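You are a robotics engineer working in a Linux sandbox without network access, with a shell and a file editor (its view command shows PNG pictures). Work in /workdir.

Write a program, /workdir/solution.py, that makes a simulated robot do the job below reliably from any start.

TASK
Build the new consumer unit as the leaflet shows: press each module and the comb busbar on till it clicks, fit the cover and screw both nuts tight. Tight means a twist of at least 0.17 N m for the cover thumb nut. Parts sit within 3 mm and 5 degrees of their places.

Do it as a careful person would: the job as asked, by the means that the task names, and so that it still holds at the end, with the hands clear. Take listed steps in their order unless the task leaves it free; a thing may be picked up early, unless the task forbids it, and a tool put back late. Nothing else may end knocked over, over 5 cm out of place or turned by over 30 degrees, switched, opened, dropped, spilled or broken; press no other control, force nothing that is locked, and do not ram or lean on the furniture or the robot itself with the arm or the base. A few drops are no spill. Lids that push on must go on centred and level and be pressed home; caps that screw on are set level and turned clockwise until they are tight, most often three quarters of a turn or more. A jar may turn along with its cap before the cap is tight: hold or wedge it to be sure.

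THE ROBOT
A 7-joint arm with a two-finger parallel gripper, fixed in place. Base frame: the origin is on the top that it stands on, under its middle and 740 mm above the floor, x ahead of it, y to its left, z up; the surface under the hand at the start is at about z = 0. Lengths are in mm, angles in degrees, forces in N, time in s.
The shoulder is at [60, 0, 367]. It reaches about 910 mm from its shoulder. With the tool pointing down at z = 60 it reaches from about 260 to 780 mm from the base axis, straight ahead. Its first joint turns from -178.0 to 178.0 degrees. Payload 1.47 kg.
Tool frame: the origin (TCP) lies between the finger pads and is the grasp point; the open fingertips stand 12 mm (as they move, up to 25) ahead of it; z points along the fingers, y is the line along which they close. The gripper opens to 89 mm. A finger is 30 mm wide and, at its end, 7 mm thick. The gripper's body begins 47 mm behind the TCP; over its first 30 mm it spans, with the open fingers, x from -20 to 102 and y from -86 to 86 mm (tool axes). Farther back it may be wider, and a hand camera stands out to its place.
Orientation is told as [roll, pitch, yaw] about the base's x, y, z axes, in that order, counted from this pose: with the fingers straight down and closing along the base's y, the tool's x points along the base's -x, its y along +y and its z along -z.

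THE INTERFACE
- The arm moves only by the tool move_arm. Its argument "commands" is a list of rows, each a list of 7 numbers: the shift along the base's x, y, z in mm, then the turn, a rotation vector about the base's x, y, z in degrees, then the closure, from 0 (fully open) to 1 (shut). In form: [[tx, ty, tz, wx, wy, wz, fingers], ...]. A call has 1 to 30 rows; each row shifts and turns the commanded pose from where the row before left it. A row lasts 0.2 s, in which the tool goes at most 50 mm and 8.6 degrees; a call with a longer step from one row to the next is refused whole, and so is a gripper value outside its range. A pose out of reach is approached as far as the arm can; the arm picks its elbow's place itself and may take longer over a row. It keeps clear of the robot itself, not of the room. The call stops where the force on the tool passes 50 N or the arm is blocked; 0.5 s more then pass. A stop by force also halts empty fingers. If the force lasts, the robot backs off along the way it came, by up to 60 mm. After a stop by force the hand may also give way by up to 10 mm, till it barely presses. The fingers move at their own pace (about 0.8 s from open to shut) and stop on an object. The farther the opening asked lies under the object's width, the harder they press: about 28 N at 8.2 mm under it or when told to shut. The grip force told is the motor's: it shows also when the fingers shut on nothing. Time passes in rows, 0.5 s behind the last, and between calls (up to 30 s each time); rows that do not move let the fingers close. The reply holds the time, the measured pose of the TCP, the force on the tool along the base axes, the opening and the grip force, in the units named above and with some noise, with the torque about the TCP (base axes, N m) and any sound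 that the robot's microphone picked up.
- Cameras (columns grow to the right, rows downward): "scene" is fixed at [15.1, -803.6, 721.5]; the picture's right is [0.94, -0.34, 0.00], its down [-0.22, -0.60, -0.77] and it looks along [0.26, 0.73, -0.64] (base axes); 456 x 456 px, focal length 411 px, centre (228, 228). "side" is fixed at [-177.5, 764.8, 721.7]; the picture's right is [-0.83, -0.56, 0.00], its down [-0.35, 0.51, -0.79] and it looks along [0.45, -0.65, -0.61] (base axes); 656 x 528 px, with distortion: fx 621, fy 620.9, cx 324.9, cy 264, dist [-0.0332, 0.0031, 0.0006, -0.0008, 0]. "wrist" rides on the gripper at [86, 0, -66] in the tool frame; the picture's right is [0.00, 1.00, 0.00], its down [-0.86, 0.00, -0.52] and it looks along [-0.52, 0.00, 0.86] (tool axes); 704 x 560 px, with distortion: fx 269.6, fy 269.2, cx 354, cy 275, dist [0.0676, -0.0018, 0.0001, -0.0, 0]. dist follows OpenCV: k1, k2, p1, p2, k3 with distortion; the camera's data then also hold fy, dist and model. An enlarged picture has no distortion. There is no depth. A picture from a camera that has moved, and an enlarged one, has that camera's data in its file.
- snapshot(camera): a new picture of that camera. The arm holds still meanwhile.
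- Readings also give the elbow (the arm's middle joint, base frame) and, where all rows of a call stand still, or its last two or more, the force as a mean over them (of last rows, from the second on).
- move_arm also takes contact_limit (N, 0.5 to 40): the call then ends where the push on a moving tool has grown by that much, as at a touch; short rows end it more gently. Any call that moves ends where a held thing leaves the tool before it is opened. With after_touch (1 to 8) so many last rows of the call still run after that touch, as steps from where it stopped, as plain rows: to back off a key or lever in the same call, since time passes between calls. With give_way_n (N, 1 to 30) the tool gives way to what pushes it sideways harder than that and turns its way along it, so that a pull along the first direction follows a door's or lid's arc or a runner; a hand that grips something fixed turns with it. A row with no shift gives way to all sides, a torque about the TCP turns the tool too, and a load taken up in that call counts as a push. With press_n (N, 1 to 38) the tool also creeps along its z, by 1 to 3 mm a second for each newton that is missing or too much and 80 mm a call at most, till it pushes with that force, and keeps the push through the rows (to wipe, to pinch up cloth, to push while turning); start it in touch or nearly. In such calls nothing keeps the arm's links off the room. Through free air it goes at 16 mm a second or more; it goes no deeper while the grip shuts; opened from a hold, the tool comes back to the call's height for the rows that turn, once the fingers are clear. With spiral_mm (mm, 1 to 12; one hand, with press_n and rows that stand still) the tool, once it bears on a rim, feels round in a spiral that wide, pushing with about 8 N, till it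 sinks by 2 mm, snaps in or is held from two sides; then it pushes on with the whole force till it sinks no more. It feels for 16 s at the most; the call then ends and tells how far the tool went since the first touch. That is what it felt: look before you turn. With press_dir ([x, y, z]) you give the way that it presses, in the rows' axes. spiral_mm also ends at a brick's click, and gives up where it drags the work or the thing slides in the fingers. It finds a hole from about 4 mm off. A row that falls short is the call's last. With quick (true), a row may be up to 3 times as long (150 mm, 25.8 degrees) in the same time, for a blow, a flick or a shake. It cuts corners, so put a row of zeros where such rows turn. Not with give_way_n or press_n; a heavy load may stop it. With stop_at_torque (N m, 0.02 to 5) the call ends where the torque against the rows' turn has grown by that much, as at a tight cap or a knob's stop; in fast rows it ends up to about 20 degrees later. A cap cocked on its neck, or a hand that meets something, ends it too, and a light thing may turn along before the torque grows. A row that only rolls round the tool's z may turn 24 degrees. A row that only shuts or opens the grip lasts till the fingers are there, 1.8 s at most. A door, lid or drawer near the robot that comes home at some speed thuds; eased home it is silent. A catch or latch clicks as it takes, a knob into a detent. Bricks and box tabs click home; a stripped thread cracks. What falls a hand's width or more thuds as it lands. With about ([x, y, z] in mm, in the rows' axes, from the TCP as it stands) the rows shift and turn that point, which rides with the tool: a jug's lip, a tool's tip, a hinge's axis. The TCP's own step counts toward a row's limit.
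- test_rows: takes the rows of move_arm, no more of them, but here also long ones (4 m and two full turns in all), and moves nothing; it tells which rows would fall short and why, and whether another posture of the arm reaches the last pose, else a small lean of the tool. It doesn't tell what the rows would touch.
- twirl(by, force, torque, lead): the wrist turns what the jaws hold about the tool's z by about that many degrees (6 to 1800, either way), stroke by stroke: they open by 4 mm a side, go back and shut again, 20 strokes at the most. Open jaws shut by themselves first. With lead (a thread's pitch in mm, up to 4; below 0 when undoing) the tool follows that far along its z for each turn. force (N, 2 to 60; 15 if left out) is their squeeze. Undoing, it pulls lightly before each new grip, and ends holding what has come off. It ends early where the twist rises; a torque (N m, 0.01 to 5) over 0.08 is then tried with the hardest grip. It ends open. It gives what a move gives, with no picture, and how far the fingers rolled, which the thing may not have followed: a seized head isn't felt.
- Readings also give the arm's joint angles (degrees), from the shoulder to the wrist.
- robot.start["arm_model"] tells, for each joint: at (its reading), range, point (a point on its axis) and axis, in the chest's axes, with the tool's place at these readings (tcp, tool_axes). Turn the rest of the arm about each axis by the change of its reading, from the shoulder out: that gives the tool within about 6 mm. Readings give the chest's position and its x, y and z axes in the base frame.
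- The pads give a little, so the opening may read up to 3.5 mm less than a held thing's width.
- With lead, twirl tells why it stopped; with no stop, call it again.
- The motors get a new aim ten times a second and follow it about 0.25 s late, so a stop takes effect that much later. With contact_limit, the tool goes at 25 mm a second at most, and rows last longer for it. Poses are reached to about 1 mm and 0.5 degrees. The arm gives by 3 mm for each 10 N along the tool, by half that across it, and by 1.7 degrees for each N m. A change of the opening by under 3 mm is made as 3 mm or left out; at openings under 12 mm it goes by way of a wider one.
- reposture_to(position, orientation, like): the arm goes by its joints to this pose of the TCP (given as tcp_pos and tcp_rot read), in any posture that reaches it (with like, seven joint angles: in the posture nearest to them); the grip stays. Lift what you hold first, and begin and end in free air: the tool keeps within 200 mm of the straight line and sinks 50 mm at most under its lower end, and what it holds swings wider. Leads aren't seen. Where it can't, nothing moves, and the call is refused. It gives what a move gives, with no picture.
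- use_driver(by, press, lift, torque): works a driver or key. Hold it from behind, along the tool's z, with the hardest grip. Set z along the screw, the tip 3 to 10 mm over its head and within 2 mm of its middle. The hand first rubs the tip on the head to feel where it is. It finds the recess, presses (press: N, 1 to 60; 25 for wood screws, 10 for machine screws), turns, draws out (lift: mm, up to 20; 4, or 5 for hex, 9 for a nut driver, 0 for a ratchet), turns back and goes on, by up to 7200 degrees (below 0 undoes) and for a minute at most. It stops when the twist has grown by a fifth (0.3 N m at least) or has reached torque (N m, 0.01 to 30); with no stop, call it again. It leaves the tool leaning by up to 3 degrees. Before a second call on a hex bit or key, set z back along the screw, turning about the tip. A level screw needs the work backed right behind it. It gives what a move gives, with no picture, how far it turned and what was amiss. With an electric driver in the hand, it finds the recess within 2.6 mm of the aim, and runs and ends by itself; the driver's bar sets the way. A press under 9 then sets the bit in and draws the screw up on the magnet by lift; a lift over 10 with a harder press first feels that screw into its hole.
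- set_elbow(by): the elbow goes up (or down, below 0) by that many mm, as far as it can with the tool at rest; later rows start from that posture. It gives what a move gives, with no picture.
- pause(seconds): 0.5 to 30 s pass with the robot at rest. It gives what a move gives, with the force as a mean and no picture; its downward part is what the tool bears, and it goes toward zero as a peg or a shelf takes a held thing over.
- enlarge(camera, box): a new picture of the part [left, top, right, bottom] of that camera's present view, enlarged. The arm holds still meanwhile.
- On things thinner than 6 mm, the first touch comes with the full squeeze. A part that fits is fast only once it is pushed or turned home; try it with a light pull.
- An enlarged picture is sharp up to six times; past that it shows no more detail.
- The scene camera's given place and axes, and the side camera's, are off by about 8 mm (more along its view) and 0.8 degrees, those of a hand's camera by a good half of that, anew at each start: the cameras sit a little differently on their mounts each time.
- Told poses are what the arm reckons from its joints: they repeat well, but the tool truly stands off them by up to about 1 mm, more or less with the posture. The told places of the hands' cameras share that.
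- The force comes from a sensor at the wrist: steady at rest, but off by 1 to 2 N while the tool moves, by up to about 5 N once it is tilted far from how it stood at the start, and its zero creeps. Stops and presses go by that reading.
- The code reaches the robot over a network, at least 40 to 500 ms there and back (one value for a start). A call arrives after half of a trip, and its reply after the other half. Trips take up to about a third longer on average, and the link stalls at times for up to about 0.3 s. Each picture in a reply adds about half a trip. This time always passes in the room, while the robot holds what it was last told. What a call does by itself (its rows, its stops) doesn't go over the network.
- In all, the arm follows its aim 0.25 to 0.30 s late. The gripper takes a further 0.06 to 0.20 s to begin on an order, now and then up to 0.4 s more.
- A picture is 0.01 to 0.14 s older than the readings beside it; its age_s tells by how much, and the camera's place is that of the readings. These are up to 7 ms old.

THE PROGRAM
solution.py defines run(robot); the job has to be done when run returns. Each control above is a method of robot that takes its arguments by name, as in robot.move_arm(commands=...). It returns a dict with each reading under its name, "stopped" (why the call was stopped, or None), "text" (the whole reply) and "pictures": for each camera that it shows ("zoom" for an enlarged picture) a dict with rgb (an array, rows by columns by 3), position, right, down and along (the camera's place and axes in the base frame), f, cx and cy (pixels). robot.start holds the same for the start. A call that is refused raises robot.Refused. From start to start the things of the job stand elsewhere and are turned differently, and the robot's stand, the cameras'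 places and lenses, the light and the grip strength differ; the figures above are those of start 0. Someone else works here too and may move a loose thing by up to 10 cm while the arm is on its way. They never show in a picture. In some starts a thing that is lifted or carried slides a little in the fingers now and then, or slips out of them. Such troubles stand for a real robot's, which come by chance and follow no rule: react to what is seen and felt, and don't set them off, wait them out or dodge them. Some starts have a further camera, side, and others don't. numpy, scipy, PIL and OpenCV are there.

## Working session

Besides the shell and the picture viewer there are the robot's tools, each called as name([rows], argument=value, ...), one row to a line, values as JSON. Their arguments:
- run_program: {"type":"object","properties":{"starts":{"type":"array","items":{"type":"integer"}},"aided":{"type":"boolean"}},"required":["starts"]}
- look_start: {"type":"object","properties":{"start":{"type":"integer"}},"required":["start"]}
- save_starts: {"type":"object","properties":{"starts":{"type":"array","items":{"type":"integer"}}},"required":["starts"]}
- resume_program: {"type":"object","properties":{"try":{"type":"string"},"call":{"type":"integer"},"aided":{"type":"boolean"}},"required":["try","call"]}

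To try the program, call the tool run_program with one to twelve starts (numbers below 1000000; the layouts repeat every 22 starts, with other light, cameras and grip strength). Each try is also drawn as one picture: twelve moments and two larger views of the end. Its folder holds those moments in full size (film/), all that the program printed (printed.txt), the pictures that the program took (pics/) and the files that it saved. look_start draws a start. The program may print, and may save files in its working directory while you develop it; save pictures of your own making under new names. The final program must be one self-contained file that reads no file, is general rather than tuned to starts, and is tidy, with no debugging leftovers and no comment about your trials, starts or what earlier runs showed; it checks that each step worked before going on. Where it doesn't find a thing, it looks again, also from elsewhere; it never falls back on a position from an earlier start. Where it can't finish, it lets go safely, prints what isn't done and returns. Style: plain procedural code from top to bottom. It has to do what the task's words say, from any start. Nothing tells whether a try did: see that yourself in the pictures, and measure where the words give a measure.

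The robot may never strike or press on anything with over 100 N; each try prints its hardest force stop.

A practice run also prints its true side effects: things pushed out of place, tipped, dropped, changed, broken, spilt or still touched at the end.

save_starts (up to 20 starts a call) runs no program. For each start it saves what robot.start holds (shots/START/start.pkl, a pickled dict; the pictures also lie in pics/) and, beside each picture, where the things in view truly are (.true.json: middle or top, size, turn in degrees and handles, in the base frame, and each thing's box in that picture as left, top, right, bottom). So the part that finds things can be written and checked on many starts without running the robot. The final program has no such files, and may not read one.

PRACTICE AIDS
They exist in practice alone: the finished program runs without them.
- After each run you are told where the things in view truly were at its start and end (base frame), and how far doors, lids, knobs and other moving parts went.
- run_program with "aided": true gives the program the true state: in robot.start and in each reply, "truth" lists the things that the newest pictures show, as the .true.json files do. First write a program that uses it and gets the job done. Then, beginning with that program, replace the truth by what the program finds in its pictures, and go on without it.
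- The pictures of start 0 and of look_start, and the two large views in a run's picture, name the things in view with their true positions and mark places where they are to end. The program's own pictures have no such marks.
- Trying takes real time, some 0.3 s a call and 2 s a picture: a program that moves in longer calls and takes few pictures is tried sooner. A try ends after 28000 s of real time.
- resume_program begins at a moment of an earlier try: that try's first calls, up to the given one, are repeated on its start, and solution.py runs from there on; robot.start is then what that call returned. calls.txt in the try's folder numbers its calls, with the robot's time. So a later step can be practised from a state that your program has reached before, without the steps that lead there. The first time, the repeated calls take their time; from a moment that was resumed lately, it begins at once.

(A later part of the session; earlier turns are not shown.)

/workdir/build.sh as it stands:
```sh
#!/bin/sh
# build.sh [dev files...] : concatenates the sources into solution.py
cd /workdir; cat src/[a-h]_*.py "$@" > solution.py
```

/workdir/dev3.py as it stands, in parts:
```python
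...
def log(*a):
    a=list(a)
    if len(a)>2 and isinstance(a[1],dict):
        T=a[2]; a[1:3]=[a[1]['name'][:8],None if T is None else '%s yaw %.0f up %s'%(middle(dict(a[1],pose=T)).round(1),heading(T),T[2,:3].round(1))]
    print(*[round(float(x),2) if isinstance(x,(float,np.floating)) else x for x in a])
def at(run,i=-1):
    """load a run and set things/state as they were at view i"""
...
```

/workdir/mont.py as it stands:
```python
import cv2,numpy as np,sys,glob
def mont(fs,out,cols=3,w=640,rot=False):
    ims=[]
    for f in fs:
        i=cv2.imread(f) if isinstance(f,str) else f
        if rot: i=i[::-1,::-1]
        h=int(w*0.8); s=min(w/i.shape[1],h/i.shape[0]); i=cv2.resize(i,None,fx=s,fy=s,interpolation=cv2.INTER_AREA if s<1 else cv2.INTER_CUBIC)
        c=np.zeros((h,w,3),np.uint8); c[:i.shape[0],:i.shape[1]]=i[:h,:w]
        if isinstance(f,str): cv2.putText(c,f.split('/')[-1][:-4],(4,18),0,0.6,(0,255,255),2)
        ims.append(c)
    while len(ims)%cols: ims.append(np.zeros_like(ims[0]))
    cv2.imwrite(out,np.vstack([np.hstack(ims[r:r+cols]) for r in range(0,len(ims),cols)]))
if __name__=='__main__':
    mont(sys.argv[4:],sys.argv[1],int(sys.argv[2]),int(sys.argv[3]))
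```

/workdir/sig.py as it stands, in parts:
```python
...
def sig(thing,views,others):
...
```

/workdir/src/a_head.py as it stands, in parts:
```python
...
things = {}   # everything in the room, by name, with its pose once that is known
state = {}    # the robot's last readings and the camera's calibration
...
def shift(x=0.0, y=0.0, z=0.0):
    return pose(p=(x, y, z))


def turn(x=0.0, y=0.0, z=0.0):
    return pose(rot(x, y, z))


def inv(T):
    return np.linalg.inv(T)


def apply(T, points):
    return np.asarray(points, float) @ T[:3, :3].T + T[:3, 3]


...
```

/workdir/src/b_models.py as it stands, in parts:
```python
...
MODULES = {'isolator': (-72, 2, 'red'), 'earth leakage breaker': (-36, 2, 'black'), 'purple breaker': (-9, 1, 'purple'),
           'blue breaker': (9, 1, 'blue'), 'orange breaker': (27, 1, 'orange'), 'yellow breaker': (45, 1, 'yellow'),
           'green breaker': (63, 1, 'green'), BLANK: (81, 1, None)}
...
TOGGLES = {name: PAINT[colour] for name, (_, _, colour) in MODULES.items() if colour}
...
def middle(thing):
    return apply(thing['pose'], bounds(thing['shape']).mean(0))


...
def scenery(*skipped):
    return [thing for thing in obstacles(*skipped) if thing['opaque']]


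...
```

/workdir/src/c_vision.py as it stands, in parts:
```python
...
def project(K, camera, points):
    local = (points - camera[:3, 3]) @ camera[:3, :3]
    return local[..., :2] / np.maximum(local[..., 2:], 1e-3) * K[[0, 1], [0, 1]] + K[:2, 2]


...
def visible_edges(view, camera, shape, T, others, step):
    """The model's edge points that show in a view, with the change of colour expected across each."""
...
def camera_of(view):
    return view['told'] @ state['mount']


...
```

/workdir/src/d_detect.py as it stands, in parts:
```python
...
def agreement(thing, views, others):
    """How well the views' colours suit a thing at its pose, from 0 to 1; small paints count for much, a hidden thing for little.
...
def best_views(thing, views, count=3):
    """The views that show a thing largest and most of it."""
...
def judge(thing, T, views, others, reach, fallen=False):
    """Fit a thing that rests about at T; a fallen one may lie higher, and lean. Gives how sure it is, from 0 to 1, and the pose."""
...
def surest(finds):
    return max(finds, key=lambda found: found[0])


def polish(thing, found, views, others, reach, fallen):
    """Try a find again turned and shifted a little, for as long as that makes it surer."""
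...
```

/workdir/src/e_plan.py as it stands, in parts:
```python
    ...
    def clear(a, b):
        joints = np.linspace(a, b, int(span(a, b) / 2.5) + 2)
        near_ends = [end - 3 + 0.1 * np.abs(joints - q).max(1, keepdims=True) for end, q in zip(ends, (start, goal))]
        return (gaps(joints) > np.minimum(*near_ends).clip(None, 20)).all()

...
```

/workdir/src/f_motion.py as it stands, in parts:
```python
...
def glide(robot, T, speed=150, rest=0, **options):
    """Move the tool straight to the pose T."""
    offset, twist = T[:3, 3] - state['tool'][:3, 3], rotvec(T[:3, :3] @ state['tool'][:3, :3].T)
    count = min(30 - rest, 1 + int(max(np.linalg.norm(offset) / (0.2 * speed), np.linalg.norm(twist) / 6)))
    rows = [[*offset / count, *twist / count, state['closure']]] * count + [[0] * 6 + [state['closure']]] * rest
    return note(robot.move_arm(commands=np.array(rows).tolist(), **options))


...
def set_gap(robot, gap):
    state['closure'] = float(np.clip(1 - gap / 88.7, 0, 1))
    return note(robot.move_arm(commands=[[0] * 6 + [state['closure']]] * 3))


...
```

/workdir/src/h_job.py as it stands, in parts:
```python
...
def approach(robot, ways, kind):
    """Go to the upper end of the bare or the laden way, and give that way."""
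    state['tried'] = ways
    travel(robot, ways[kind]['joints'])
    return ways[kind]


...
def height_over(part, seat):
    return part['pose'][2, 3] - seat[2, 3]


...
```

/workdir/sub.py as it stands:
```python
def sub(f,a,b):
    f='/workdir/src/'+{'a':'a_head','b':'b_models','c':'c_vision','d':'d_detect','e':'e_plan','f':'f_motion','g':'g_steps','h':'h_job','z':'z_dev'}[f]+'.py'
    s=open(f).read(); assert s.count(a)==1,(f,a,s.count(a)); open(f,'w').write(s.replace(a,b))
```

```bash
cd /workdir; for r in 023_start130 023_start131; do echo "== $r"; grep -B4 -A5 -E "TROUBLE.*(slipped)" runs/$r/log.txt | sed 's/  */ /g; s/the commanded pose is now the measured one//' | cut -c1-140; done; cat moved.py; python3 moved.py 023
```

```text
== 023_start130
[272 v63 451s] plan True 45.00 65.00 [ 8.5 0. 72.2] [ 0. 0. -1.] [ 310.5 -145.7 28.8]
[275 v64 464s] hover yellow b [228.9 291.8 44.8] yaw -94 up [ 0. -0. 1.] 0.63 [0.3 0.1]
[278 v64 472s] grip 44.90 25.10 [-0.3, 0.5, -0.1]
[280 v64 475s] STOP move_arm stopped in row 5: the held thing left the tool;  [228.1, 283.2, 191.7] 35.30
[280 v64 475s] TROUBLE yellow breaker it slipped out of the fingers
[285 v66 481s] find yellow b [229.9 292.3 45. ] yaw -94 up [0. 0. 1.] 0.66
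[285 v66 481s] plan True 45.00 65.00 [ 8.5 0. 72.2] [ 0. 0. -1.] [ 310.5 -145.7 28.8]
[288 v67 487s] hover yellow b [230. 292.5 45. ] yaw -94 up [0. 0. 1.] 0.67 [0.3 0.3]
[295 v67 499s] grip 44.90 25.20 [-0.4, 0.5, 0.4]
[300 v68 505s] in hand 0.88 [-0.1 -0.3 0.4] [ 0. -0.1 -0. ]
== 023_start131
[36 v16 106s] hover isolator [314.6 328.9 17.9] yaw -28 up [ 1. 0. -0.] 0.92 [0.6 0.1]
[43 v16 122s] grip 44.90 26.10 [0.1, 0.1, -0.2]
[46 v16 128s] SOUND ['heard: thud']
[46 v16 128s] STOP reposture_to the held thing left the tool;  [365.6, 304.2, 181.1] 34.90
[46 v16 128s] TROUBLE isolator it slipped out of the fingers
[52 v18 138s] find isolator [349. 351.8 17.9] yaw 77 up [1. 0. 0.] 0.80
[52 v18 138s] plan False 45.00 65.00 [19.3 0. 75.7] [-0.7 -0. -0.7] [450. 320.1 0. ]
[55 v19 147s] hover isolator [349.4 352.1 17.9] yaw 33 up [1. 0. 0.] 0.89 [0.5 0.1]
[59 v19 158s] grip 44.90 26.00 [-0.2, -1.0, 0.8]
[66 v20 172s] loose 0.53 0.54
--
[196 v45 429s] plan True 45.00 65.00 [ 8.5 0. 72.2] [ 0. 0. -1.] [ 309.3 -140.5 29.9]
[199 v46 436s] hover purple b [ 143.5 -373.9 45.1] yaw -72 up [-0. -0. 1.] 0.68 [0.3 0.1]
[203 v46 447s] grip 44.90 25.20 [0.0, 0.3, -0.2]
[205 v46 450s] STOP move_arm stopped in row 5: the held thing left the tool;  [146.3, -381.7, 180.8] 35.50
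[205 v46 450s] TROUBLE purple breaker it slipped out of the fingers
[210 v48 458s] find purple b [ 144.4 -374.3 45. ] yaw -72 up [-0. 0. 1.] 0.73
[210 v48 458s] plan True 45.00 65.00 [ 8.5 0. 72.2] [ 0. 0. -1.] [ 309.3 -140.5 29.9]
[213 v49 467s] hover purple b [ 144.4 -374. 45.1] yaw -72 up [-0. 0. 1.] 0.68 [0.2 0.1]
[220 v49 482s] grip 44.90 24.50 [0.7, 0.0, 0.4]
[221 v49 483s] STOP move_arm stopped in row 3: the held thing left the tool;  [146.6, -382.6, 100.3] 35.50
[221 v49 483s] TROUBLE purple breaker it slipped out of the fingers
[226 v51 491s] find purple b [ 144.2 -373.3 45. ] yaw -72 up [0. 0. 1.] 0.70
[226 v51 491s] plan True 45.00 65.00 [ 8.5 0. 72.2] [ 0. 0. -1.] [ 309.3 -140.5 29.9]
[229 v52 500s] hover purple b [ 143.9 -372.9 45. ] yaw -72 up [0. 0. 1.] 0.68 [0.6 0.3]
[233 v52 511s] grip 45.20 24.70 [0.7, 0.4, 0.0]
[237 v53 517s] in hand 0.86 [ 0.1 0.1 -0.7] [ 0. -0.1 -0.2]
import sys; sys.path.insert(0,'/workdir')
from dev3 import *
# moved.py RUN : when did things that were not being handled move (truth)?
for d in sorted(glob.glob(f'runs/{sys.argv[1]}*')):
    o=pickle.load(open(d+'/o.pkl','rb')); last={}
    for i,v in enumerate(o['views']):
        for x in v['truth'] or []:
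            n=NAMES[x['name']]; c=np.array(x['centre'])
            if n in ('nut','stand'):
                if n=='nut' and 'nut' in v['tag']: continue
                k=[k for k in last if k[0]==n and np.linalg.norm(last[k][1]-c)<40]; key=k[0] if k else (n,i,int(c[0]))
            else: key=(n,)
            if key in last and (np.linalg.norm(last[key][1]-c)>1.5) and n not in v['tag'] and n not in o['views'][last[key][0]]['tag']:
                print(d[5:],n,'v%d-%d'%(last[key][0],i),v['tag'],last[key][1],c,x['tilt'])
            last[key]=(i,c)
023_start107 blanking module v56-57 orange breaker [360. 160.   9.] [360. 321. 153.] 1
023_start107 blanking module v57-58 orange breaker [360. 321. 153.] [359. 321.  33.] 0
023_start127 earth leakage breaker v16-17 isolator [ 450. -555.   18.] [ 390. -490.  139.] 90
023_start127 earth leakage breaker v17-18 isolator [ 390. -490.  139.] [ 390. -491.   18.] 90
023_start127 earth leakage breaker v22-23 isolator [ 390. -491.   18.] [  -1. -549.  158.] 1
023_start127 earth leakage breaker v23-24 isolator [  -1. -549.  158.] [   0. -550.   38.] 0
```

```bash
cd /workdir; cat > src/z_drop.py <<'E'

# dev only: fault injection
_line_up, _locate = line_up, locate
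FAULT = {'done': set(), 'rng': None}
def _rng(robot):
    if FAULT['rng'] is None: FAULT['rng'] = np.random.default_rng(int(abs(sum(robot.start['tcp_pos'])) * 10) + int(robot.start['pictures']['wrist']['rgb'].sum() % 1000))
    return FAULT['rng']
def line_up(robot, part, plan):
    r = _rng(robot)
    if part['name'] not in FAULT['done']:
        FAULT['done'].add(part['name'])
        if r.random() < (0.25 if part['name'] in MODULES else 0.5):
            approach(robot, plan['place'], 'laden')
            h = r.uniform(25, 90); d = np.r_[r.uniform(-4, 4, 2), min(0, h - height_over(part, plan['target']))]
            glide(robot, shift(*d) @ state['tool'], 60, rest=1, contact_limit=5)
            log('DROP', height_over(part, plan['target']))
            set_gap(robot, part['width'] + 10)
            state['held'] = None
            raise RuntimeError('DROPPED on purpose')
    return _line_up(robot, part, plan)
def locate(robot, part):
    r = _rng(robot)
    if ('m', part['name']) not in FAULT['done'] and part['pose'] is not None:
        FAULT['done'].add(('m', part['name']))
        if r.random() < 0.25:
            a = r.uniform(0, 6.28); log('MOVED', part['name'])
            part['pose'] = shift(100 * np.cos(a), 100 * np.sin(a)) @ part['pose']
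    return _locate(robot, part)
E
sleep 420; cat st1.txt | tail -n +7; timeout 150 python3 stock.py 020_start100
```

```text
start122 [0.76] z0.3 y-90.17  co75 is64 ea69 pu58 bl59 or66 ye49!8 gr58 bl68 bl68 bu71 le71 ri65 77s
start125 [0.76] z0.1 y-89.83  co78 is70 ea77 pu68 bl62 or67 ye62 gr64 bl47 bl71 bu75 le68 ri61 64s
start126 [0.77] z-0.8 y-90.61  co77 is73 ea63 pu59 bl58 or70 ye58 gr60 bl70 bl68 bu68 le73 ri46 78s
start127 [0.77] z0.2 y-89.46  co73 is55 eart:NONE(0.27) pu65 bl59 or63 ye59 gr64 bl49 bl67 bu71 le68 ri49 86s
start130 [0.78] z-0.3 y-89.91  co77 is59!8 ea68 pu65 bl57 or67 ye56 gr69 bl46 bl74 bu76 le78 ri68 71s
start131 [0.79] z0.8 y-89.98  co74 is62 ea70 pu67 bl59 or60 ye55 gr61 bl44 bl73 bu78 le70 ri55 88s
start100 [0.75] z-0.1 y-90.09  co70 is59 ea68 pu56 bl55 or62 ye47!8 gr52 bl66 bl0 bu70 le65 ri57 85s
```

```bash
cd /workdir; cat > t3.py <<'E'
from dev3 import *
exec(open('sig.py').read().split('R=[]')[0])
V,t=at('023_start127',14); state['height_slack']=.1
p=things['earth leakage breaker']; T=things['isolator']['pose']; things['isolator']['pose']=None; p['pose']=T
s,T=polish(p,judge(p,T,V[:8],scenery(p),6),V[:8],scenery(p),6,False); p['pose']=T
bv=best_views(p,V[:8]); print(s,sig(p,bv,scenery(p)),agreement(p,bv,scenery(p)),middle(p))
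ims=[]
for v in bv+V[14:16]:
    uv=project(v['K'],camera_of(v),middle(p)); r=70*v['K'][0,0]/np.linalg.norm(camera_of(v)[:3,3]-middle(p))
    M=np.array([[200/r,0,200-uv[0]*200/r],[0,200/r,200-uv[1]*200/r]])
    im=cv2.warpAffine(np.clip(v['image']*1.2,0,255).astype(np.uint8)[...,::-1],M,(400,400),flags=cv2.INTER_CUBIC)
    for q in project(v['K'],camera_of(v),apply(T,visible_edges(v,camera_of(v),p['shape'],T,[],3)[0])): cv2.circle(im,tuple(int(x) for x in M@[*q,1]),1,(255,0,255),-1)
    ims.append(im)
mont(ims,'v/a.png',5,360)
print(sig(p,V[14:16],scenery(p)), judge(p,T,V[14:16],scenery(p),4)[0])
E
python3 t3.py
```

```text
0.6528577917645778 (array([ 5.31, 35.36,  1.62,  5.43, 14.5 ,  6.12,  1.29]), np.int64(42)) 0.495758214692062 [ 453.54 -553.43   17.89]
(array([ 5.07, 96.89,  3.4 , 12.04, 10.44,  5.29,  1.73]), np.int64(45)) 0.8414057284360775
```

View /workdir/v/a.png

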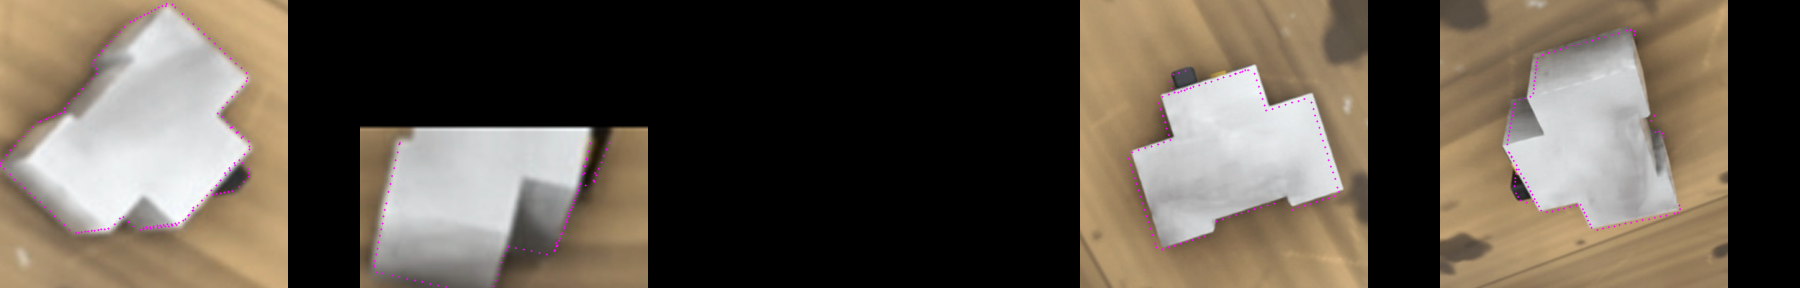

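```bash
cd /workdir; python3 - <<'E'
from sub import sub
sub('d','"""Try a find again turned and shifted a little, for as long as that makes it surer."""','"""Try a find again turned and shifted a little, and end for end, for as long as that makes it surer."""')
sub('d',"""        trials = [judge(thing, centre @ nudge @ inv(centre) @ T, views, others, reach, fallen) for nudge in nudges]
        found = surest([found] + trials)
""","""        poses = [centre @ nudge @ inv(centre) @ T for nudge in nudges] + [T @ turn(z=180)] * (thing['name'] in TOGGLES)
        found = surest([found] + [judge(thing, trial, views, others, reach, fallen) for trial in poses])
""")
sub('d',"    for _ in range(4):\n        k, i = np.unravel_index","    for _ in range(5):\n        k, i = np.unravel_index")
E
cat > hov.py <<'E'
# hov.py pattern...: redo each hover check with the present code
from dev3 import *
import re
for d in sorted(sum([glob.glob(f'runs/{p}*/o.pkl') for p in sys.argv[1:]],[])):
    d=d.split('/')[1]; V,t=at(d); state['height_slack']=.1; out=''
    for l in open(f'runs/{d}/log.txt'):
        m=re.match(r'\[\d+ v(\d+) \d+s\] hover .*\] ([\d.]+) \[',l)
        if not m: continue
        v=V[int(m[1])]; part=things[v['tag']]
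        if v['tag'] not in TOGGLES: continue
        for n in things: things[n]['pose']=v['poses'].get(n)
        s=judge(part,part['pose'],[v],scenery(part),4)[0]; v.pop('image'); v['likeness'].clear()
        if s<float(m[2])-.04 or s<.45: out+=' v%s %s %s>%.2f'%(m[1],v['tag'][:4],m[2],s)
    print(d[4:],out,flush=True)
E
(timeout 500 python3 stock.py 023_start127 023_start107 > st1.txt 2>&1 &) ; timeout 500 python3 hov.py 019 02; cat st1.txt
```

```text
start111  v16 isol 0.53>0.41
start112 
start113 
start114 
start115 
start116 
start100 
start101 
start102 
start117 
start118 
start119 
start120 
start121 
start102 
start106 
start107 
start110 
start118 
start121  v30 eart 0.46>0.36
start107  v56 oran 0.43>0.23 v62 oran 0.05>0.02
start121 
start122 
start125 
start126 
start127  v16 isol 0.52>0.20 v22 isol 0.40>0.16
start130 
start131 
start107 [0.8] z0.2 y-89.82  co77 is63 ea65 pu69 bl61 or65 ye58 gr65 bl86 bl72 bu75 le65 ri44 87s
```

```bash
cd /workdir; sleep 20; cat st1.txt; ./build.sh src/z_dev.py src/z_drop.py; python3 -c "import ast;ast.parse(open('solution.py').read())"
```

```text
start107 [0.8] z0.2 y-89.82  co77 is63 ea65 pu69 bl61 or65 ye58 gr65 bl86 bl72 bu75 le65 ri44 87s
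start127 [0.77] z0.2 y-89.46  co73 is55 eart:NONE(0.27) pu65 bl59 or63 ye59 gr64 bl49 bl67 bu71 le68 ri49 96s
```

run_program(starts=[132,133,134,135,136,137,138,122], aided=true)

```text
start 132: the program ran to its end; ended at 1241 s after 620 calls; force stops 0; side effects: none; picture: runs/024_start132/film.png
truly, at the start (base frame, mm): consumer unit cover middle [438.0, 399.0, 41.0], turned -131.0 degrees; red isolator switch middle [402.0, 190.0, 18.0], turned -21.0 degrees; earth leakage breaker middle [250.0, -319.0, 46.0], turned -92.0 degrees; purple toggle breaker middle [253.0, -220.0, 46.0], turned -92.0 degrees; blue toggle breaker middle [206.0, 234.0, 46.0], turned -71.0 degrees; orange toggle breaker middle [248.0, -373.0, 46.0], turned -92.0 degrees; yellow toggle breaker middle [157.0, 379.0, 46.0], turned -71.0 degrees; green toggle breaker middle [252.0, -265.0, 46.0], turned -92.0 degrees; grey blanking module middle [436.0, 5.0, 33.0], turned 175.0 degrees; comb busbar middle [501.0, -359.0, 8.0], turned -179.0 degrees; cover thumb nut middle [278.0, -488.0, 11.0], turned -137.0 degrees; cover thumb nut middle [154.0, -150.0, 11.0], turned 131.0 degrees; consumer unit leaflet middle [582.0, -90.0, 133.0], turned -91.0 degrees; grooved block middle [370.0, -250.0, 8.0], turned -90.0 degrees; slotted stand middle [251.0, -296.0, 11.0], turned -92.0 degrees
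truly, at the end (base frame, mm): consumer unit cover middle [438.0, 399.0, 41.0], turned -131.0 degrees; red isolator switch middle [310.0, 72.0, 67.0], turned -90.0 degrees; earth leakage breaker middle [310.0, 36.0, 67.0], turned -90.0 degrees; purple toggle breaker middle [310.0, 9.0, 67.0], turned -90.0 degrees; blue toggle breaker middle [310.0, -9.0, 67.0], turned -90.0 degrees; orange toggle breaker middle [310.0, -27.0, 67.0], turned -90.0 degrees; yellow toggle breaker middle [310.0, -45.0, 67.0], turned -90.0 degrees; green toggle breaker middle [310.0, -63.0, 67.0], turned -90.0 degrees; grey blanking module middle [310.0, -81.0, 62.0], turned -90.0 degrees; comb busbar middle [255.0, -20.0, 37.0], turned -92.0 degrees; cover thumb nut middle [278.0, -488.0, 11.0], turned -137.0 degrees; cover thumb nut middle [154.0, -150.0, 11.0], turned 131.0 degrees; grooved block middle [370.0, -250.0, 8.0], turned -90.0 degrees; slotted stand middle [251.0, -296.0, 11.0], turned -92.0 degrees; consumer unit leaflet middle [582.0, -90.0, 133.0], turned -91.0 degrees
blue breaker: it isn't where it was
blue breaker: it isn't where it was
yellow breaker: DROPPED on purpose
busbar: DROPPED on purpose
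busbar: it isn't where it was
busbar: there is no way to move it
busbar: there is no way to move it
busbar: there is no way to move it
busbar: there is no way to move it
busbar: there is no way to move it
busbar: there is no way to move it
busbar: there is no way to move it
busbar: there is no way to move it
busbar: there is no way to move it
busbar: there is no way to move it
busbar: there is no way to move it
Stopped, since the busbar can't be fitted. Not fitted: busbar, cover, left nut, right nut.
[620 v160 1241s] cpu 404.57 built 8

start 133: the program ran to its end; ended at 559 s after 250 calls; force stops 0; side effects: none; picture: runs/024_start133/film.png
truly, at the start (base frame, mm): consumer unit cover middle [428.0, 164.0, 41.0], turned -80.0 degrees; red isolator switch middle [203.0, 321.0, 18.0], turned 22.0 degrees; earth leakage breaker middle [159.0, -507.0, 18.0], turned -100.0 degrees; purple toggle breaker middle [246.0, -363.0, 46.0], turned -88.0 degrees; blue toggle breaker middle [250.0, 50.0, 46.0], turned -90.0 degrees; orange toggle breaker middle [250.0, -516.0, 46.0], turned -88.0 degrees; yellow toggle breaker middle [249.0, 203.0, 46.0], turned -90.0 degrees; green toggle breaker middle [247.0, -408.0, 46.0], turned -88.0 degrees; grey blanking module middle [250.0, 95.0, 41.0], turned -90.0 degrees; comb busbar middle [448.0, -362.0, 8.0], turned 79.0 degrees; cover thumb nut middle [395.0, -588.0, 11.0], turned 16.0 degrees; cover thumb nut middle [412.0, -518.0, 11.0], turned -122.0 degrees; slotted stand middle [250.0, 126.0, 11.0], turned -90.0 degrees; consumer unit leaflet middle [602.0, -231.0, 133.0], turned -91.0 degrees
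truly, at the end (base frame, mm): consumer unit cover middle [428.0, 164.0, 41.0], turned -80.0 degrees; red isolator switch middle [310.0, -78.0, 67.0], turned -90.0 degrees; earth leakage breaker middle [186.0, -212.0, 31.0], turned 26.0 degrees; purple toggle breaker middle [246.0, -363.0, 46.0], turned -88.0 degrees; blue toggle breaker middle [250.0, 50.0, 46.0], turned -90.0 degrees; orange toggle breaker middle [250.0, -516.0, 46.0], turned -88.0 degrees; yellow toggle breaker middle [249.0, 203.0, 46.0], turned -90.0 degrees; green toggle breaker middle [247.0, -408.0, 46.0], turned -88.0 degrees; grey blanking module middle [250.0, 95.0, 41.0], turned -90.0 degrees; comb busbar middle [448.0, -362.0, 8.0], turned 79.0 degrees; cover thumb nut middle [395.0, -588.0, 11.0], turned 16.0 degrees; cover thumb nut middle [412.0, -518.0, 11.0], turned -122.0 degrees
earth leakage breaker: DROPPED on purpose
earth leakage breaker: it isn't where it was
earth leakage breaker: it isn't where it was
earth leakage breaker: it isn't where it was
^^^^^^^^^^^^^^^
  File "solution.py", line 628, in search
    poses += [T for score, T in guesses(thing, shift(z=height) @ rest, chart) if score > -3]
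                                ~~~~~~~^^^^^^^^^^^^^^^^^^^^^^^^^^^^^^^^^^^^^^
  File "solution.py", line 521, in guesses
    likely = (rough > 0.4 * area / (1.6 * radius) ** 2) & chart['bench']
             ~~~~~~~~~~~~~~~~~~~~~~~~~~~~~~~~~~~~~~~~~~~^~~~~~~~~~~~~~~~
ValueError: operands could not be broadcast together with shapes (4,1) (220,220) 

[248 v65 558s] cpu 338.89 built 1

start 134: the program ran to its end; ended at 1247 s after 531 calls; force stops 0; side effects: none; picture: runs/024_start134/film.png
truly, at the start (base frame, mm): consumer unit cover middle [499.0, 343.0, 41.0], turned 69.0 degrees; red isolator switch middle [230.0, 291.0, 46.0], turned -101.0 degrees; earth leakage breaker middle [131.0, -510.0, 18.0], turned 55.0 degrees; purple toggle breaker middle [262.0, -261.0, 46.0], turned -87.0 degrees; blue toggle breaker middle [210.0, 194.0, 46.0], turned -101.0 degrees; orange toggle breaker middle [270.0, -413.0, 46.0], turned -87.0 degrees; yellow toggle breaker middle [240.0, 344.0, 46.0], turned -101.0 degrees; green toggle breaker middle [264.0, -306.0, 46.0], turned -87.0 degrees; grey blanking module middle [335.0, 373.0, 9.0], turned 2.0 degrees; comb busbar middle [415.0, -334.0, 8.0], turned -115.0 degrees; cover thumb nut middle [397.0, -438.0, 11.0], turned -170.0 degrees; cover thumb nut middle [150.0, -267.0, 11.0], turned -14.0 degrees; grooved block middle [370.0, -300.0, 8.0], turned -90.0 degrees; slotted stand middle [266.0, -337.0, 11.0], turned -87.0 degrees; consumer unit leaflet middle [580.0, -87.0, 133.0], turned -90.0 degrees
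truly, at the end (base frame, mm): consumer unit cover middle [499.0, 343.0, 41.0], turned 69.0 degrees; red isolator switch middle [310.0, 22.0, 67.0], turned -90.0 degrees; earth leakage breaker middle [310.0, -14.0, 67.0], turned -90.0 degrees; purple toggle breaker middle [310.0, -41.0, 67.0], turned -90.0 degrees; blue toggle breaker middle [173.0, -125.0, 9.0], turned 76.0 degrees; orange toggle breaker middle [270.0, -413.0, 46.0], turned -87.0 degrees; yellow toggle breaker middle [240.0, 344.0, 46.0], turned -101.0 degrees; green toggle breaker middle [264.0, -306.0, 46.0], turned -87.0 degrees; grey blanking module middle [335.0, 373.0, 9.0], turned 2.0 degrees; comb busbar middle [415.0, -353.0, 8.0], turned -147.0 degrees; cover thumb nut middle [397.0, -438.0, 11.0], turned -170.0 degrees; cover thumb nut middle [150.0, -267.0, 11.0], turned -14.0 degrees; slotted stand middle [266.0, -337.0, 11.0], turned -87.0 degrees; grooved block middle [368.0, -300.0, 8.0], turned -89.0 degrees; consumer unit leaflet middle [580.0, -86.0, 133.0], turned -90.0 degrees; slotted stand middle [225.0, 269.0, 11.0], turned -101.0 degrees
earth leakage breaker: it slipped out of the fingers
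earth leakage breaker: it has moved in the fingers
purple breaker: it isn't where it was
purple breaker: it isn't where it was
purple breaker: it isn't where it was
purple breaker: it isn't where it was
purple breaker: it isn't where it was
purple breaker: it isn't where it was
purple breaker: DROPPED on purpose
purple breaker: it isn't where it was
blue breaker: it slipped out of the fingers
blue breaker: it slipped out of the fingers
blue breaker: DROPPED on purpose
blue breaker: it isn't where it was
blue breaker: it isn't where it was
blue breaker: it isn't where it was
blue breaker: there is no way to move it
blue breaker: there is no way to move it
blue breaker: there is no way to move it
blue breaker: there is no way to move it
blue breaker: there is no way to move it
blue breaker: there is no way to move it
blue breaker: there is no way to move it
blue breaker: there is no way to move it
Stopped, since the blue breaker can't be fitted. Not fitted: blue breaker, orange breaker, yellow breaker, green breaker, blanking module, busbar, cover, left nut, right nut.
[531 v152 1247s] cpu 574.79 built 3

start 135: the program ran to its end; ended at 3060 s after 1441 calls; force stops 0; side effects: none; picture: runs/024_start135/film.png
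truly, at the start (base frame, mm): consumer unit cover middle [517.0, 390.0, 41.0], turned 16.0 degrees; red isolator switch middle [233.0, 584.0, 18.0], turned -84.0 degrees; earth leakage breaker middle [269.0, -208.0, 46.0], turned -88.0 degrees; purple toggle breaker middle [266.0, -109.0, 46.0], turned -88.0 degrees; blue toggle breaker middle [220.0, 299.0, 46.0], turned -85.0 degrees; orange toggle breaker middle [271.0, -262.0, 46.0], turned -88.0 degrees; yellow toggle breaker middle [207.0, 451.0, 46.0], turned -85.0 degrees; green toggle breaker middle [267.0, -154.0, 46.0], turned -88.0 degrees; grey blanking module middle [217.0, 344.0, 41.0], turned -85.0 degrees; comb busbar middle [409.0, -110.0, 8.0], turned -91.0 degrees; cover thumb nut middle [441.0, -263.0, 11.0], turned 7.0 degrees; cover thumb nut middle [423.0, -320.0, 11.0], turned 42.0 degrees; consumer unit leaflet middle [547.0, -12.0, 133.0], turned -88.0 degrees; grooved block middle [369.0, -150.0, 8.0], turned -89.0 degrees
truly, at the end (base frame, mm): consumer unit cover middle [517.0, 390.0, 41.0], turned 16.0 degrees; red isolator switch middle [310.0, 172.0, 67.0], turned -90.0 degrees; earth leakage breaker middle [310.0, 136.0, 67.0], turned -90.0 degrees; purple toggle breaker middle [310.0, 109.0, 67.0], turned -90.0 degrees; blue toggle breaker middle [310.0, 91.0, 67.0], turned -90.0 degrees; orange toggle breaker middle [310.0, 73.0, 67.0], turned -90.0 degrees; yellow toggle breaker middle [310.0, 55.0, 67.0], turned -90.0 degrees; green toggle breaker middle [310.0, 37.0, 67.0], turned -90.0 degrees; grey blanking module middle [310.0, 19.0, 62.0], turned -90.0 degrees; comb busbar middle [255.0, 79.0, 37.0], turned -89.0 degrees; cover thumb nut middle [441.0, -263.0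, 11.0], turned 7.0 degrees; cover thumb nut middle [423.0, -320.0, 11.0], turned 42.0 degrees; slotted stand middle [269.0, -186.0, 11.0], turned -88.0 degrees
isolator: DROPPED on purpose
isolator: it isn't where it was
isolator: it isn't where it was
earth leakage breaker: DROPPED on purpose
blue breaker: DROPPED on purpose
yellow breaker: DROPPED on purpose
busbar: DROPPED on purpose
busbar: it can't be found
busbar: it can't be found
busbar: it can't be found
busbar: it can't be found
busbar: it can't be found
busbar: it can't be found
busbar: it can't be found
busbar: it isn't where it was
busbar: it can't be found
busbar: the fingers didn't close on it as they should
busbar: it can't be found
busbar: there is no way to move it
Stopped, since the busbar can't be fitted. Not fitted: busbar, cover, left nut, right nut.
[1439 v510 3060s] cpu 1194.96 built 8

start 136: the program ran to its end; ended at 1943 s after 779 calls; force stops 0; side effects: none; picture: runs/024_start136/film.png
truly, at the start (base frame, mm): consumer unit cover middle [369.0, 310.0, 41.0], turned -90.0 degrees; red isolator switch middle [197.0, 276.0, 46.0], turned -76.0 degrees; earth leakage breaker middle [478.0, -431.0, 18.0], turned 63.0 degrees; purple toggle breaker middle [230.0, -257.0, 46.0], turned -123.0 degrees; blue toggle breaker middle [221.0, 180.0, 46.0], turned -76.0 degrees; orange toggle breaker middle [147.0, -386.0, 46.0], turned -123.0 degrees; yellow toggle breaker middle [184.0, 328.0, 46.0], turned -76.0 degrees; green toggle breaker middle [206.0, -295.0, 46.0], turned -123.0 degrees; grey blanking module middle [210.0, 223.0, 41.0], turned -76.0 degrees; comb busbar middle [447.0, -282.0, 8.0], turned -67.0 degrees; cover thumb nut middle [399.0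, -485.0, 11.0], turned -73.0 degrees; cover thumb nut middle [193.0, -485.0, 11.0], turned 0.0 degrees; grooved block middle [370.0, -300.0, 8.0], turned -90.0 degrees; slotted stand middle [189.0, -321.0, 11.0], turned -123.0 degrees; consumer unit leaflet middle [622.0, -54.0, 133.0], turned -88.0 degrees
truly, at the end (base frame, mm): consumer unit cover middle [369.0, 310.0, 41.0], turned -90.0 degrees; red isolator switch middle [310.0, 22.0, 67.0], turned -90.0 degrees; earth leakage breaker middle [310.0, -14.0, 67.0], turned -90.0 degrees; purple toggle breaker middle [310.0, -41.0, 67.0], turned -90.0 degrees; blue toggle breaker middle [310.0, -59.0, 67.0], turned -90.0 degrees; orange toggle breaker middle [310.0, -77.0, 67.0], turned -91.0 degrees; yellow toggle breaker middle [310.0, -95.0, 67.0], turned -90.0 degrees; green toggle breaker middle [310.0, -113.0, 67.0], turned -90.0 degrees; grey blanking module middle [310.0, -131.0, 62.0], turned -90.0 degrees; comb busbar middle [270.0, -68.0, 80.0], turned -90.0 degrees; cover thumb nut middle [399.0, -485.0, 11.0], turned -73.0 degrees; cover thumb nut middle [193.0, -485.0, 11.0], turned 0.0 degrees; slotted stand middle [189.0, -321.0, 11.0], turned -123.0 degrees; slotted stand middle [203.0, 254.0, 11.0], turned -76.0 degrees; grooved block middle [370.0, -300.0, 8.0], turned -90.0 degrees; consumer unit leaflet middle [622.0, -54.0, 133.0], turned -88.0 degrees
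isolator: DROPPED on purpose
earth leakage breaker: it slipped out of the fingers
purple breaker: it has moved in the fingers
blue breaker: DROPPED on purpose
yellow breaker: it slipped out of the fingers
yellow breaker: DROPPED on purpose
yellow breaker: it slipped out of the fingers
yellow breaker: it slipped out of the fingers
yellow breaker: it slipped out of the fingers
yellow breaker: it has moved in the fingers
blanking module: it has moved in the fingers
busbar: DROPPED on purpose
busbar: it isn't where it was
busbar: there is no way to move it
busbar: there is no way to move it
busbar: there is no way to move it
busbar: there is no way to move it
busbar: there is no way to move it
busbar: there is no way to move it
busbar: there is no way to move it
busbar: there is no way to move it
busbar: there is no way to move it
busbar: there is no way to move it
busbar: there is no way to move it
busbar: there is no way to move it
Stopped, since the busbar can't be fitted. Not fitted: busbar, cover, left nut, right nut.
[777 v199 1943s] cpu 590.55 built 8

start 137: the program ran to its end; ended at 2312 s after 1278 calls; force stops 0; side effects: none; picture: runs/024_start137/film.png
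truly, at the start (base frame, mm): consumer unit cover middle [505.0, -140.0, 41.0], turned 137.0 degrees; red isolator switch middle [542.0, 100.0, 18.0], turned -51.0 degrees; earth leakage breaker middle [2.0, -570.0, 18.0], turned 31.0 degrees; purple toggle breaker middle [29.0, -324.0, 46.0], turned -135.0 degrees; blue toggle breaker middle [242.0, 6.0, 46.0], turned -111.0 degrees; orange toggle breaker middle [-79.0, -432.0, 46.0], turned -135.0 degrees; yellow toggle breaker middle [296.0, 149.0, 46.0], turned -111.0 degrees; green toggle breaker middle [-3.0, -356.0, 46.0], turned -135.0 degrees; grey blanking module middle [358.0, -280.0, 9.0], turned 134.0 degrees; comb busbar middle [225.0, -432.0, 8.0], turned 48.0 degrees; cover thumb nut middle [-142.0, -472.0, 11.0], turned 135.0 degrees; cover thumb nut middle [-116.0, -298.0, 11.0], turned -173.0 degrees; slotted stand middle [269.0, 77.0, 11.0], turned -111.0 degrees
truly, at the end (base frame, mm): consumer unit cover middle [220.0, -219.0, 67.0], turned -135.0 degrees; red isolator switch middle [270.0, -168.0, 67.0], turned -135.0 degrees; earth leakage breaker middle [245.0, -194.0, 67.0], turned -135.0 degrees; purple toggle breaker middle [226.0, -213.0, 67.0], turned -135.0 degrees; blue toggle breaker middle [213.0, -226.0, 67.0], turned -135.0 degrees; orange toggle breaker middle [200.0, -238.0, 67.0], turned -135.0 degrees; yellow toggle breaker middle [187.0, -251.0, 67.0], turned -135.0 degrees; green toggle breaker middle [175.0, -264.0, 67.0], turned -135.0 degrees; grey blanking module middle [162.0, -277.0, 62.0], turned -135.0 degrees; comb busbar middle [178.0, -204.0, 79.0], turned -135.0 degrees; cover thumb nut middle [299.0, -139.0, 104.0], turned -72.0 degrees; cover thumb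 nut middle [168.0, -306.0, 106.0], turned -107.0 degrees; slotted stand middle [-25.0, -378.0, 11.0], turned -135.0 degrees
earth leakage breaker: it has moved in the fingers
orange breaker: DROPPED on purpose
blanking module: it has moved in the fingers
right nut: the fingers didn't close on it as they should
right nut: DROPPED on purpose
right nut: it can't be found
right nut: it can't be found
right nut: it can't be found
right nut: it can't be found
right nut: it can't be found
right nut: it can't be found
right nut: it can't be found
right nut: it can't be found
right nut: it can't be found
right nut: it can't be found
right nut: it can't be found
right nut: it can't be found
Stopped, since the right nut can't be fitted. Not fitted: right nut.
[1269 v434 2312s] cpu 325.69 built 11

start 138: the program ran to its end; ended at 1747 s after 723 calls; force stops 0; side effects: none; picture: runs/024_start138/film.png
truly, at the start (base frame, mm): consumer unit cover middle [488.0, 214.0, 41.0], turned 126.0 degrees; red isolator switch middle [228.0, 96.0, 46.0], turned -90.0 degrees; earth leakage breaker middle [213.0, -653.0, 18.0], turned 11.0 degrees; purple toggle breaker middle [122.0, -320.0, 46.0], turned -86.0 degrees; blue toggle breaker middle [229.0, -3.0, 46.0], turned -90.0 degrees; orange toggle breaker middle [133.0, -472.0, 46.0], turned -86.0 degrees; yellow toggle breaker middle [228.0, 150.0, 46.0], turned -90.0 degrees; green toggle breaker middle [125.0, -364.0, 46.0], turned -86.0 degrees; grey blanking module middle [251.0, 251.0, 9.0], turned 83.0 degrees; comb busbar middle [291.0, -743.0, 8.0], turned 2.0 degrees; cover thumb nut middle [447.0, -657.0, 11.0], turned -158.0 degrees; cover thumb nut middle [443.0, -542.0, 11.0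], turned -71.0 degrees; consumer unit leaflet middle [599.0, -351.0, 133.0], turned -86.0 degrees; slotted stand middle [228.0, 74.0, 11.0], turned -90.0 degrees
truly, at the end (base frame, mm): consumer unit cover middle [311.0, -200.0, 67.0], turned -90.0 degrees; red isolator switch middle [310.0, -128.0, 67.0], turned -90.0 degrees; earth leakage breaker middle [310.0, -164.0, 67.0], turned -90.0 degrees; purple toggle breaker middle [310.0, -191.0, 67.0], turned -90.0 degrees; blue toggle breaker middle [310.0, -209.0, 67.0], turned -90.0 degrees; orange toggle breaker middle [310.0, -227.0, 67.0], turned -90.0 degrees; yellow toggle breaker middle [310.0, -245.0, 67.0], turned -90.0 degrees; green toggle breaker middle [310.0, -263.0, 67.0], turned -90.0 degrees; grey blanking module middle [310.0, -281.0, 62.0], turned -90.0 degrees; comb busbar middle [270.0, -218.0, 79.0], turned -90.0 degrees; cover thumb nut middle [310.0, -313.0, 104.0], turned 96.0 degrees; cover thumb nut middle [310.0, -87.0, 104.0], turned -121.0 degrees; grooved block middle [370.0, -450.0, 8.0], turned -90.0 degrees; slotted stand middle [127.0, -396.0, 11.0], turned -86.0 degrees; consumer unit leaflet middle [599.0, -351.0, 133.0], turned -86.0 degrees
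blue breaker: the fingers didn't get down to it
blanking module: DROPPED on purpose
cover: DROPPED on purpose
[705 v142 1747s] cpu 216.66 built 12

start 122: the program ran to its end; ended at 636 s after 253 calls; force stops 0; side effects: none; picture: runs/024_start122/film.png
truly, at the start (base frame, mm): consumer unit cover middle [444.0, 532.0, 41.0], turned 99.0 degrees; red isolator switch middle [168.0, 406.0, 46.0], turned -123.0 degrees; earth leakage breaker middle [458.0, -225.0, 18.0], turned -7.0 degrees; purple toggle breaker middle [279.0, -54.0, 46.0], turned -91.0 degrees; blue toggle breaker middle [114.0, 323.0, 46.0], turned -123.0 degrees; orange toggle breaker middle [277.0, -207.0, 46.0], turned -91.0 degrees; yellow toggle breaker middle [198.0, 451.0, 46.0], turned -123.0 degrees; green toggle breaker middle [278.0, -99.0, 46.0], turned -91.0 degrees; grey blanking module middle [203.0, 609.0, 9.0], turned 28.0 degrees; comb busbar middle [406.0, -82.0, 19.0], turned -93.0 degrees; cover thumb nut middle [377.0, -179.0, 11.0], turned -83.0 degrees; cover thumb nut middle [158.0, -209.0, 11.0], turned -109.0 degrees; slotted stand middle [156.0, 387.0, 11.0], turned -123.0 degrees
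truly, at the end (base frame, mm): consumer unit cover middle [444.0, 532.0, 41.0], turned 99.0 degrees; red isolator switch middle [310.0, 272.0, 67.0], turned -90.0 degrees; earth leakage breaker middle [210.0, -19.0, 34.0], turned 124.0 degrees; purple toggle breaker middle [279.0, -54.0, 46.0], turned -91.0 degrees; blue toggle breaker middle [114.0, 323.0, 46.0], turned -123.0 degrees; orange toggle breaker middle [277.0, -207.0, 46.0], turned -91.0 degrees; yellow toggle breaker middle [198.0, 451.0, 46.0], turned -123.0 degrees; green toggle breaker middle [278.0, -99.0, 46.0], turned -91.0 degrees; grey blanking module middle [203.0, 609.0, 9.0], turned 28.0 degrees; comb busbar middle [406.0, -82.0, 19.0], turned -93.0 degrees; cover thumb nut middle [377.0, -179.0, 11.0], turned -83.0 degrees; cover thumb nut middle [158.0, -209.0, 11.0], turned -109.0 degrees; slotted stand middle [278.0, -130.0, 11.0], turned -91.0 degrees; grooved block middle [406.0, -82.0, 8.0], turned -93.0 degrees; consumer unit leaflet middle [576.0, 137.0, 133.0], turned -85.0 degrees
isolator: DROPPED on purpose
isolator: there is no way to move it
isolator: it isn't where it was
earth leakage breaker: DROPPED on purpose
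earth leakage breaker: there is no way to move it
earth leakage breaker: there is no way to move it
earth leakage breaker: there is no way to move it
earth leakage breaker: there is no way to move it
earth leakage breaker: there is no way to move it
earth leakage breaker: there is no way to move it
earth leakage breaker: there is no way to move it
earth leakage breaker: there is no way to move it
earth leakage breaker: there is no way to move it
earth leakage breaker: there is no way to move it
earth leakage breaker: there is no way to move it
earth leakage breaker: there is no way to move it
Stopped, since the earth leakage breaker can't be fitted. Not fitted: earth leakage breaker, purple breaker, blue breaker, orange breaker, yellow breaker, green breaker, blanking module, busbar, cover, left nut, right nut.
[253 v78 636s] cpu 357.67 built 1
```

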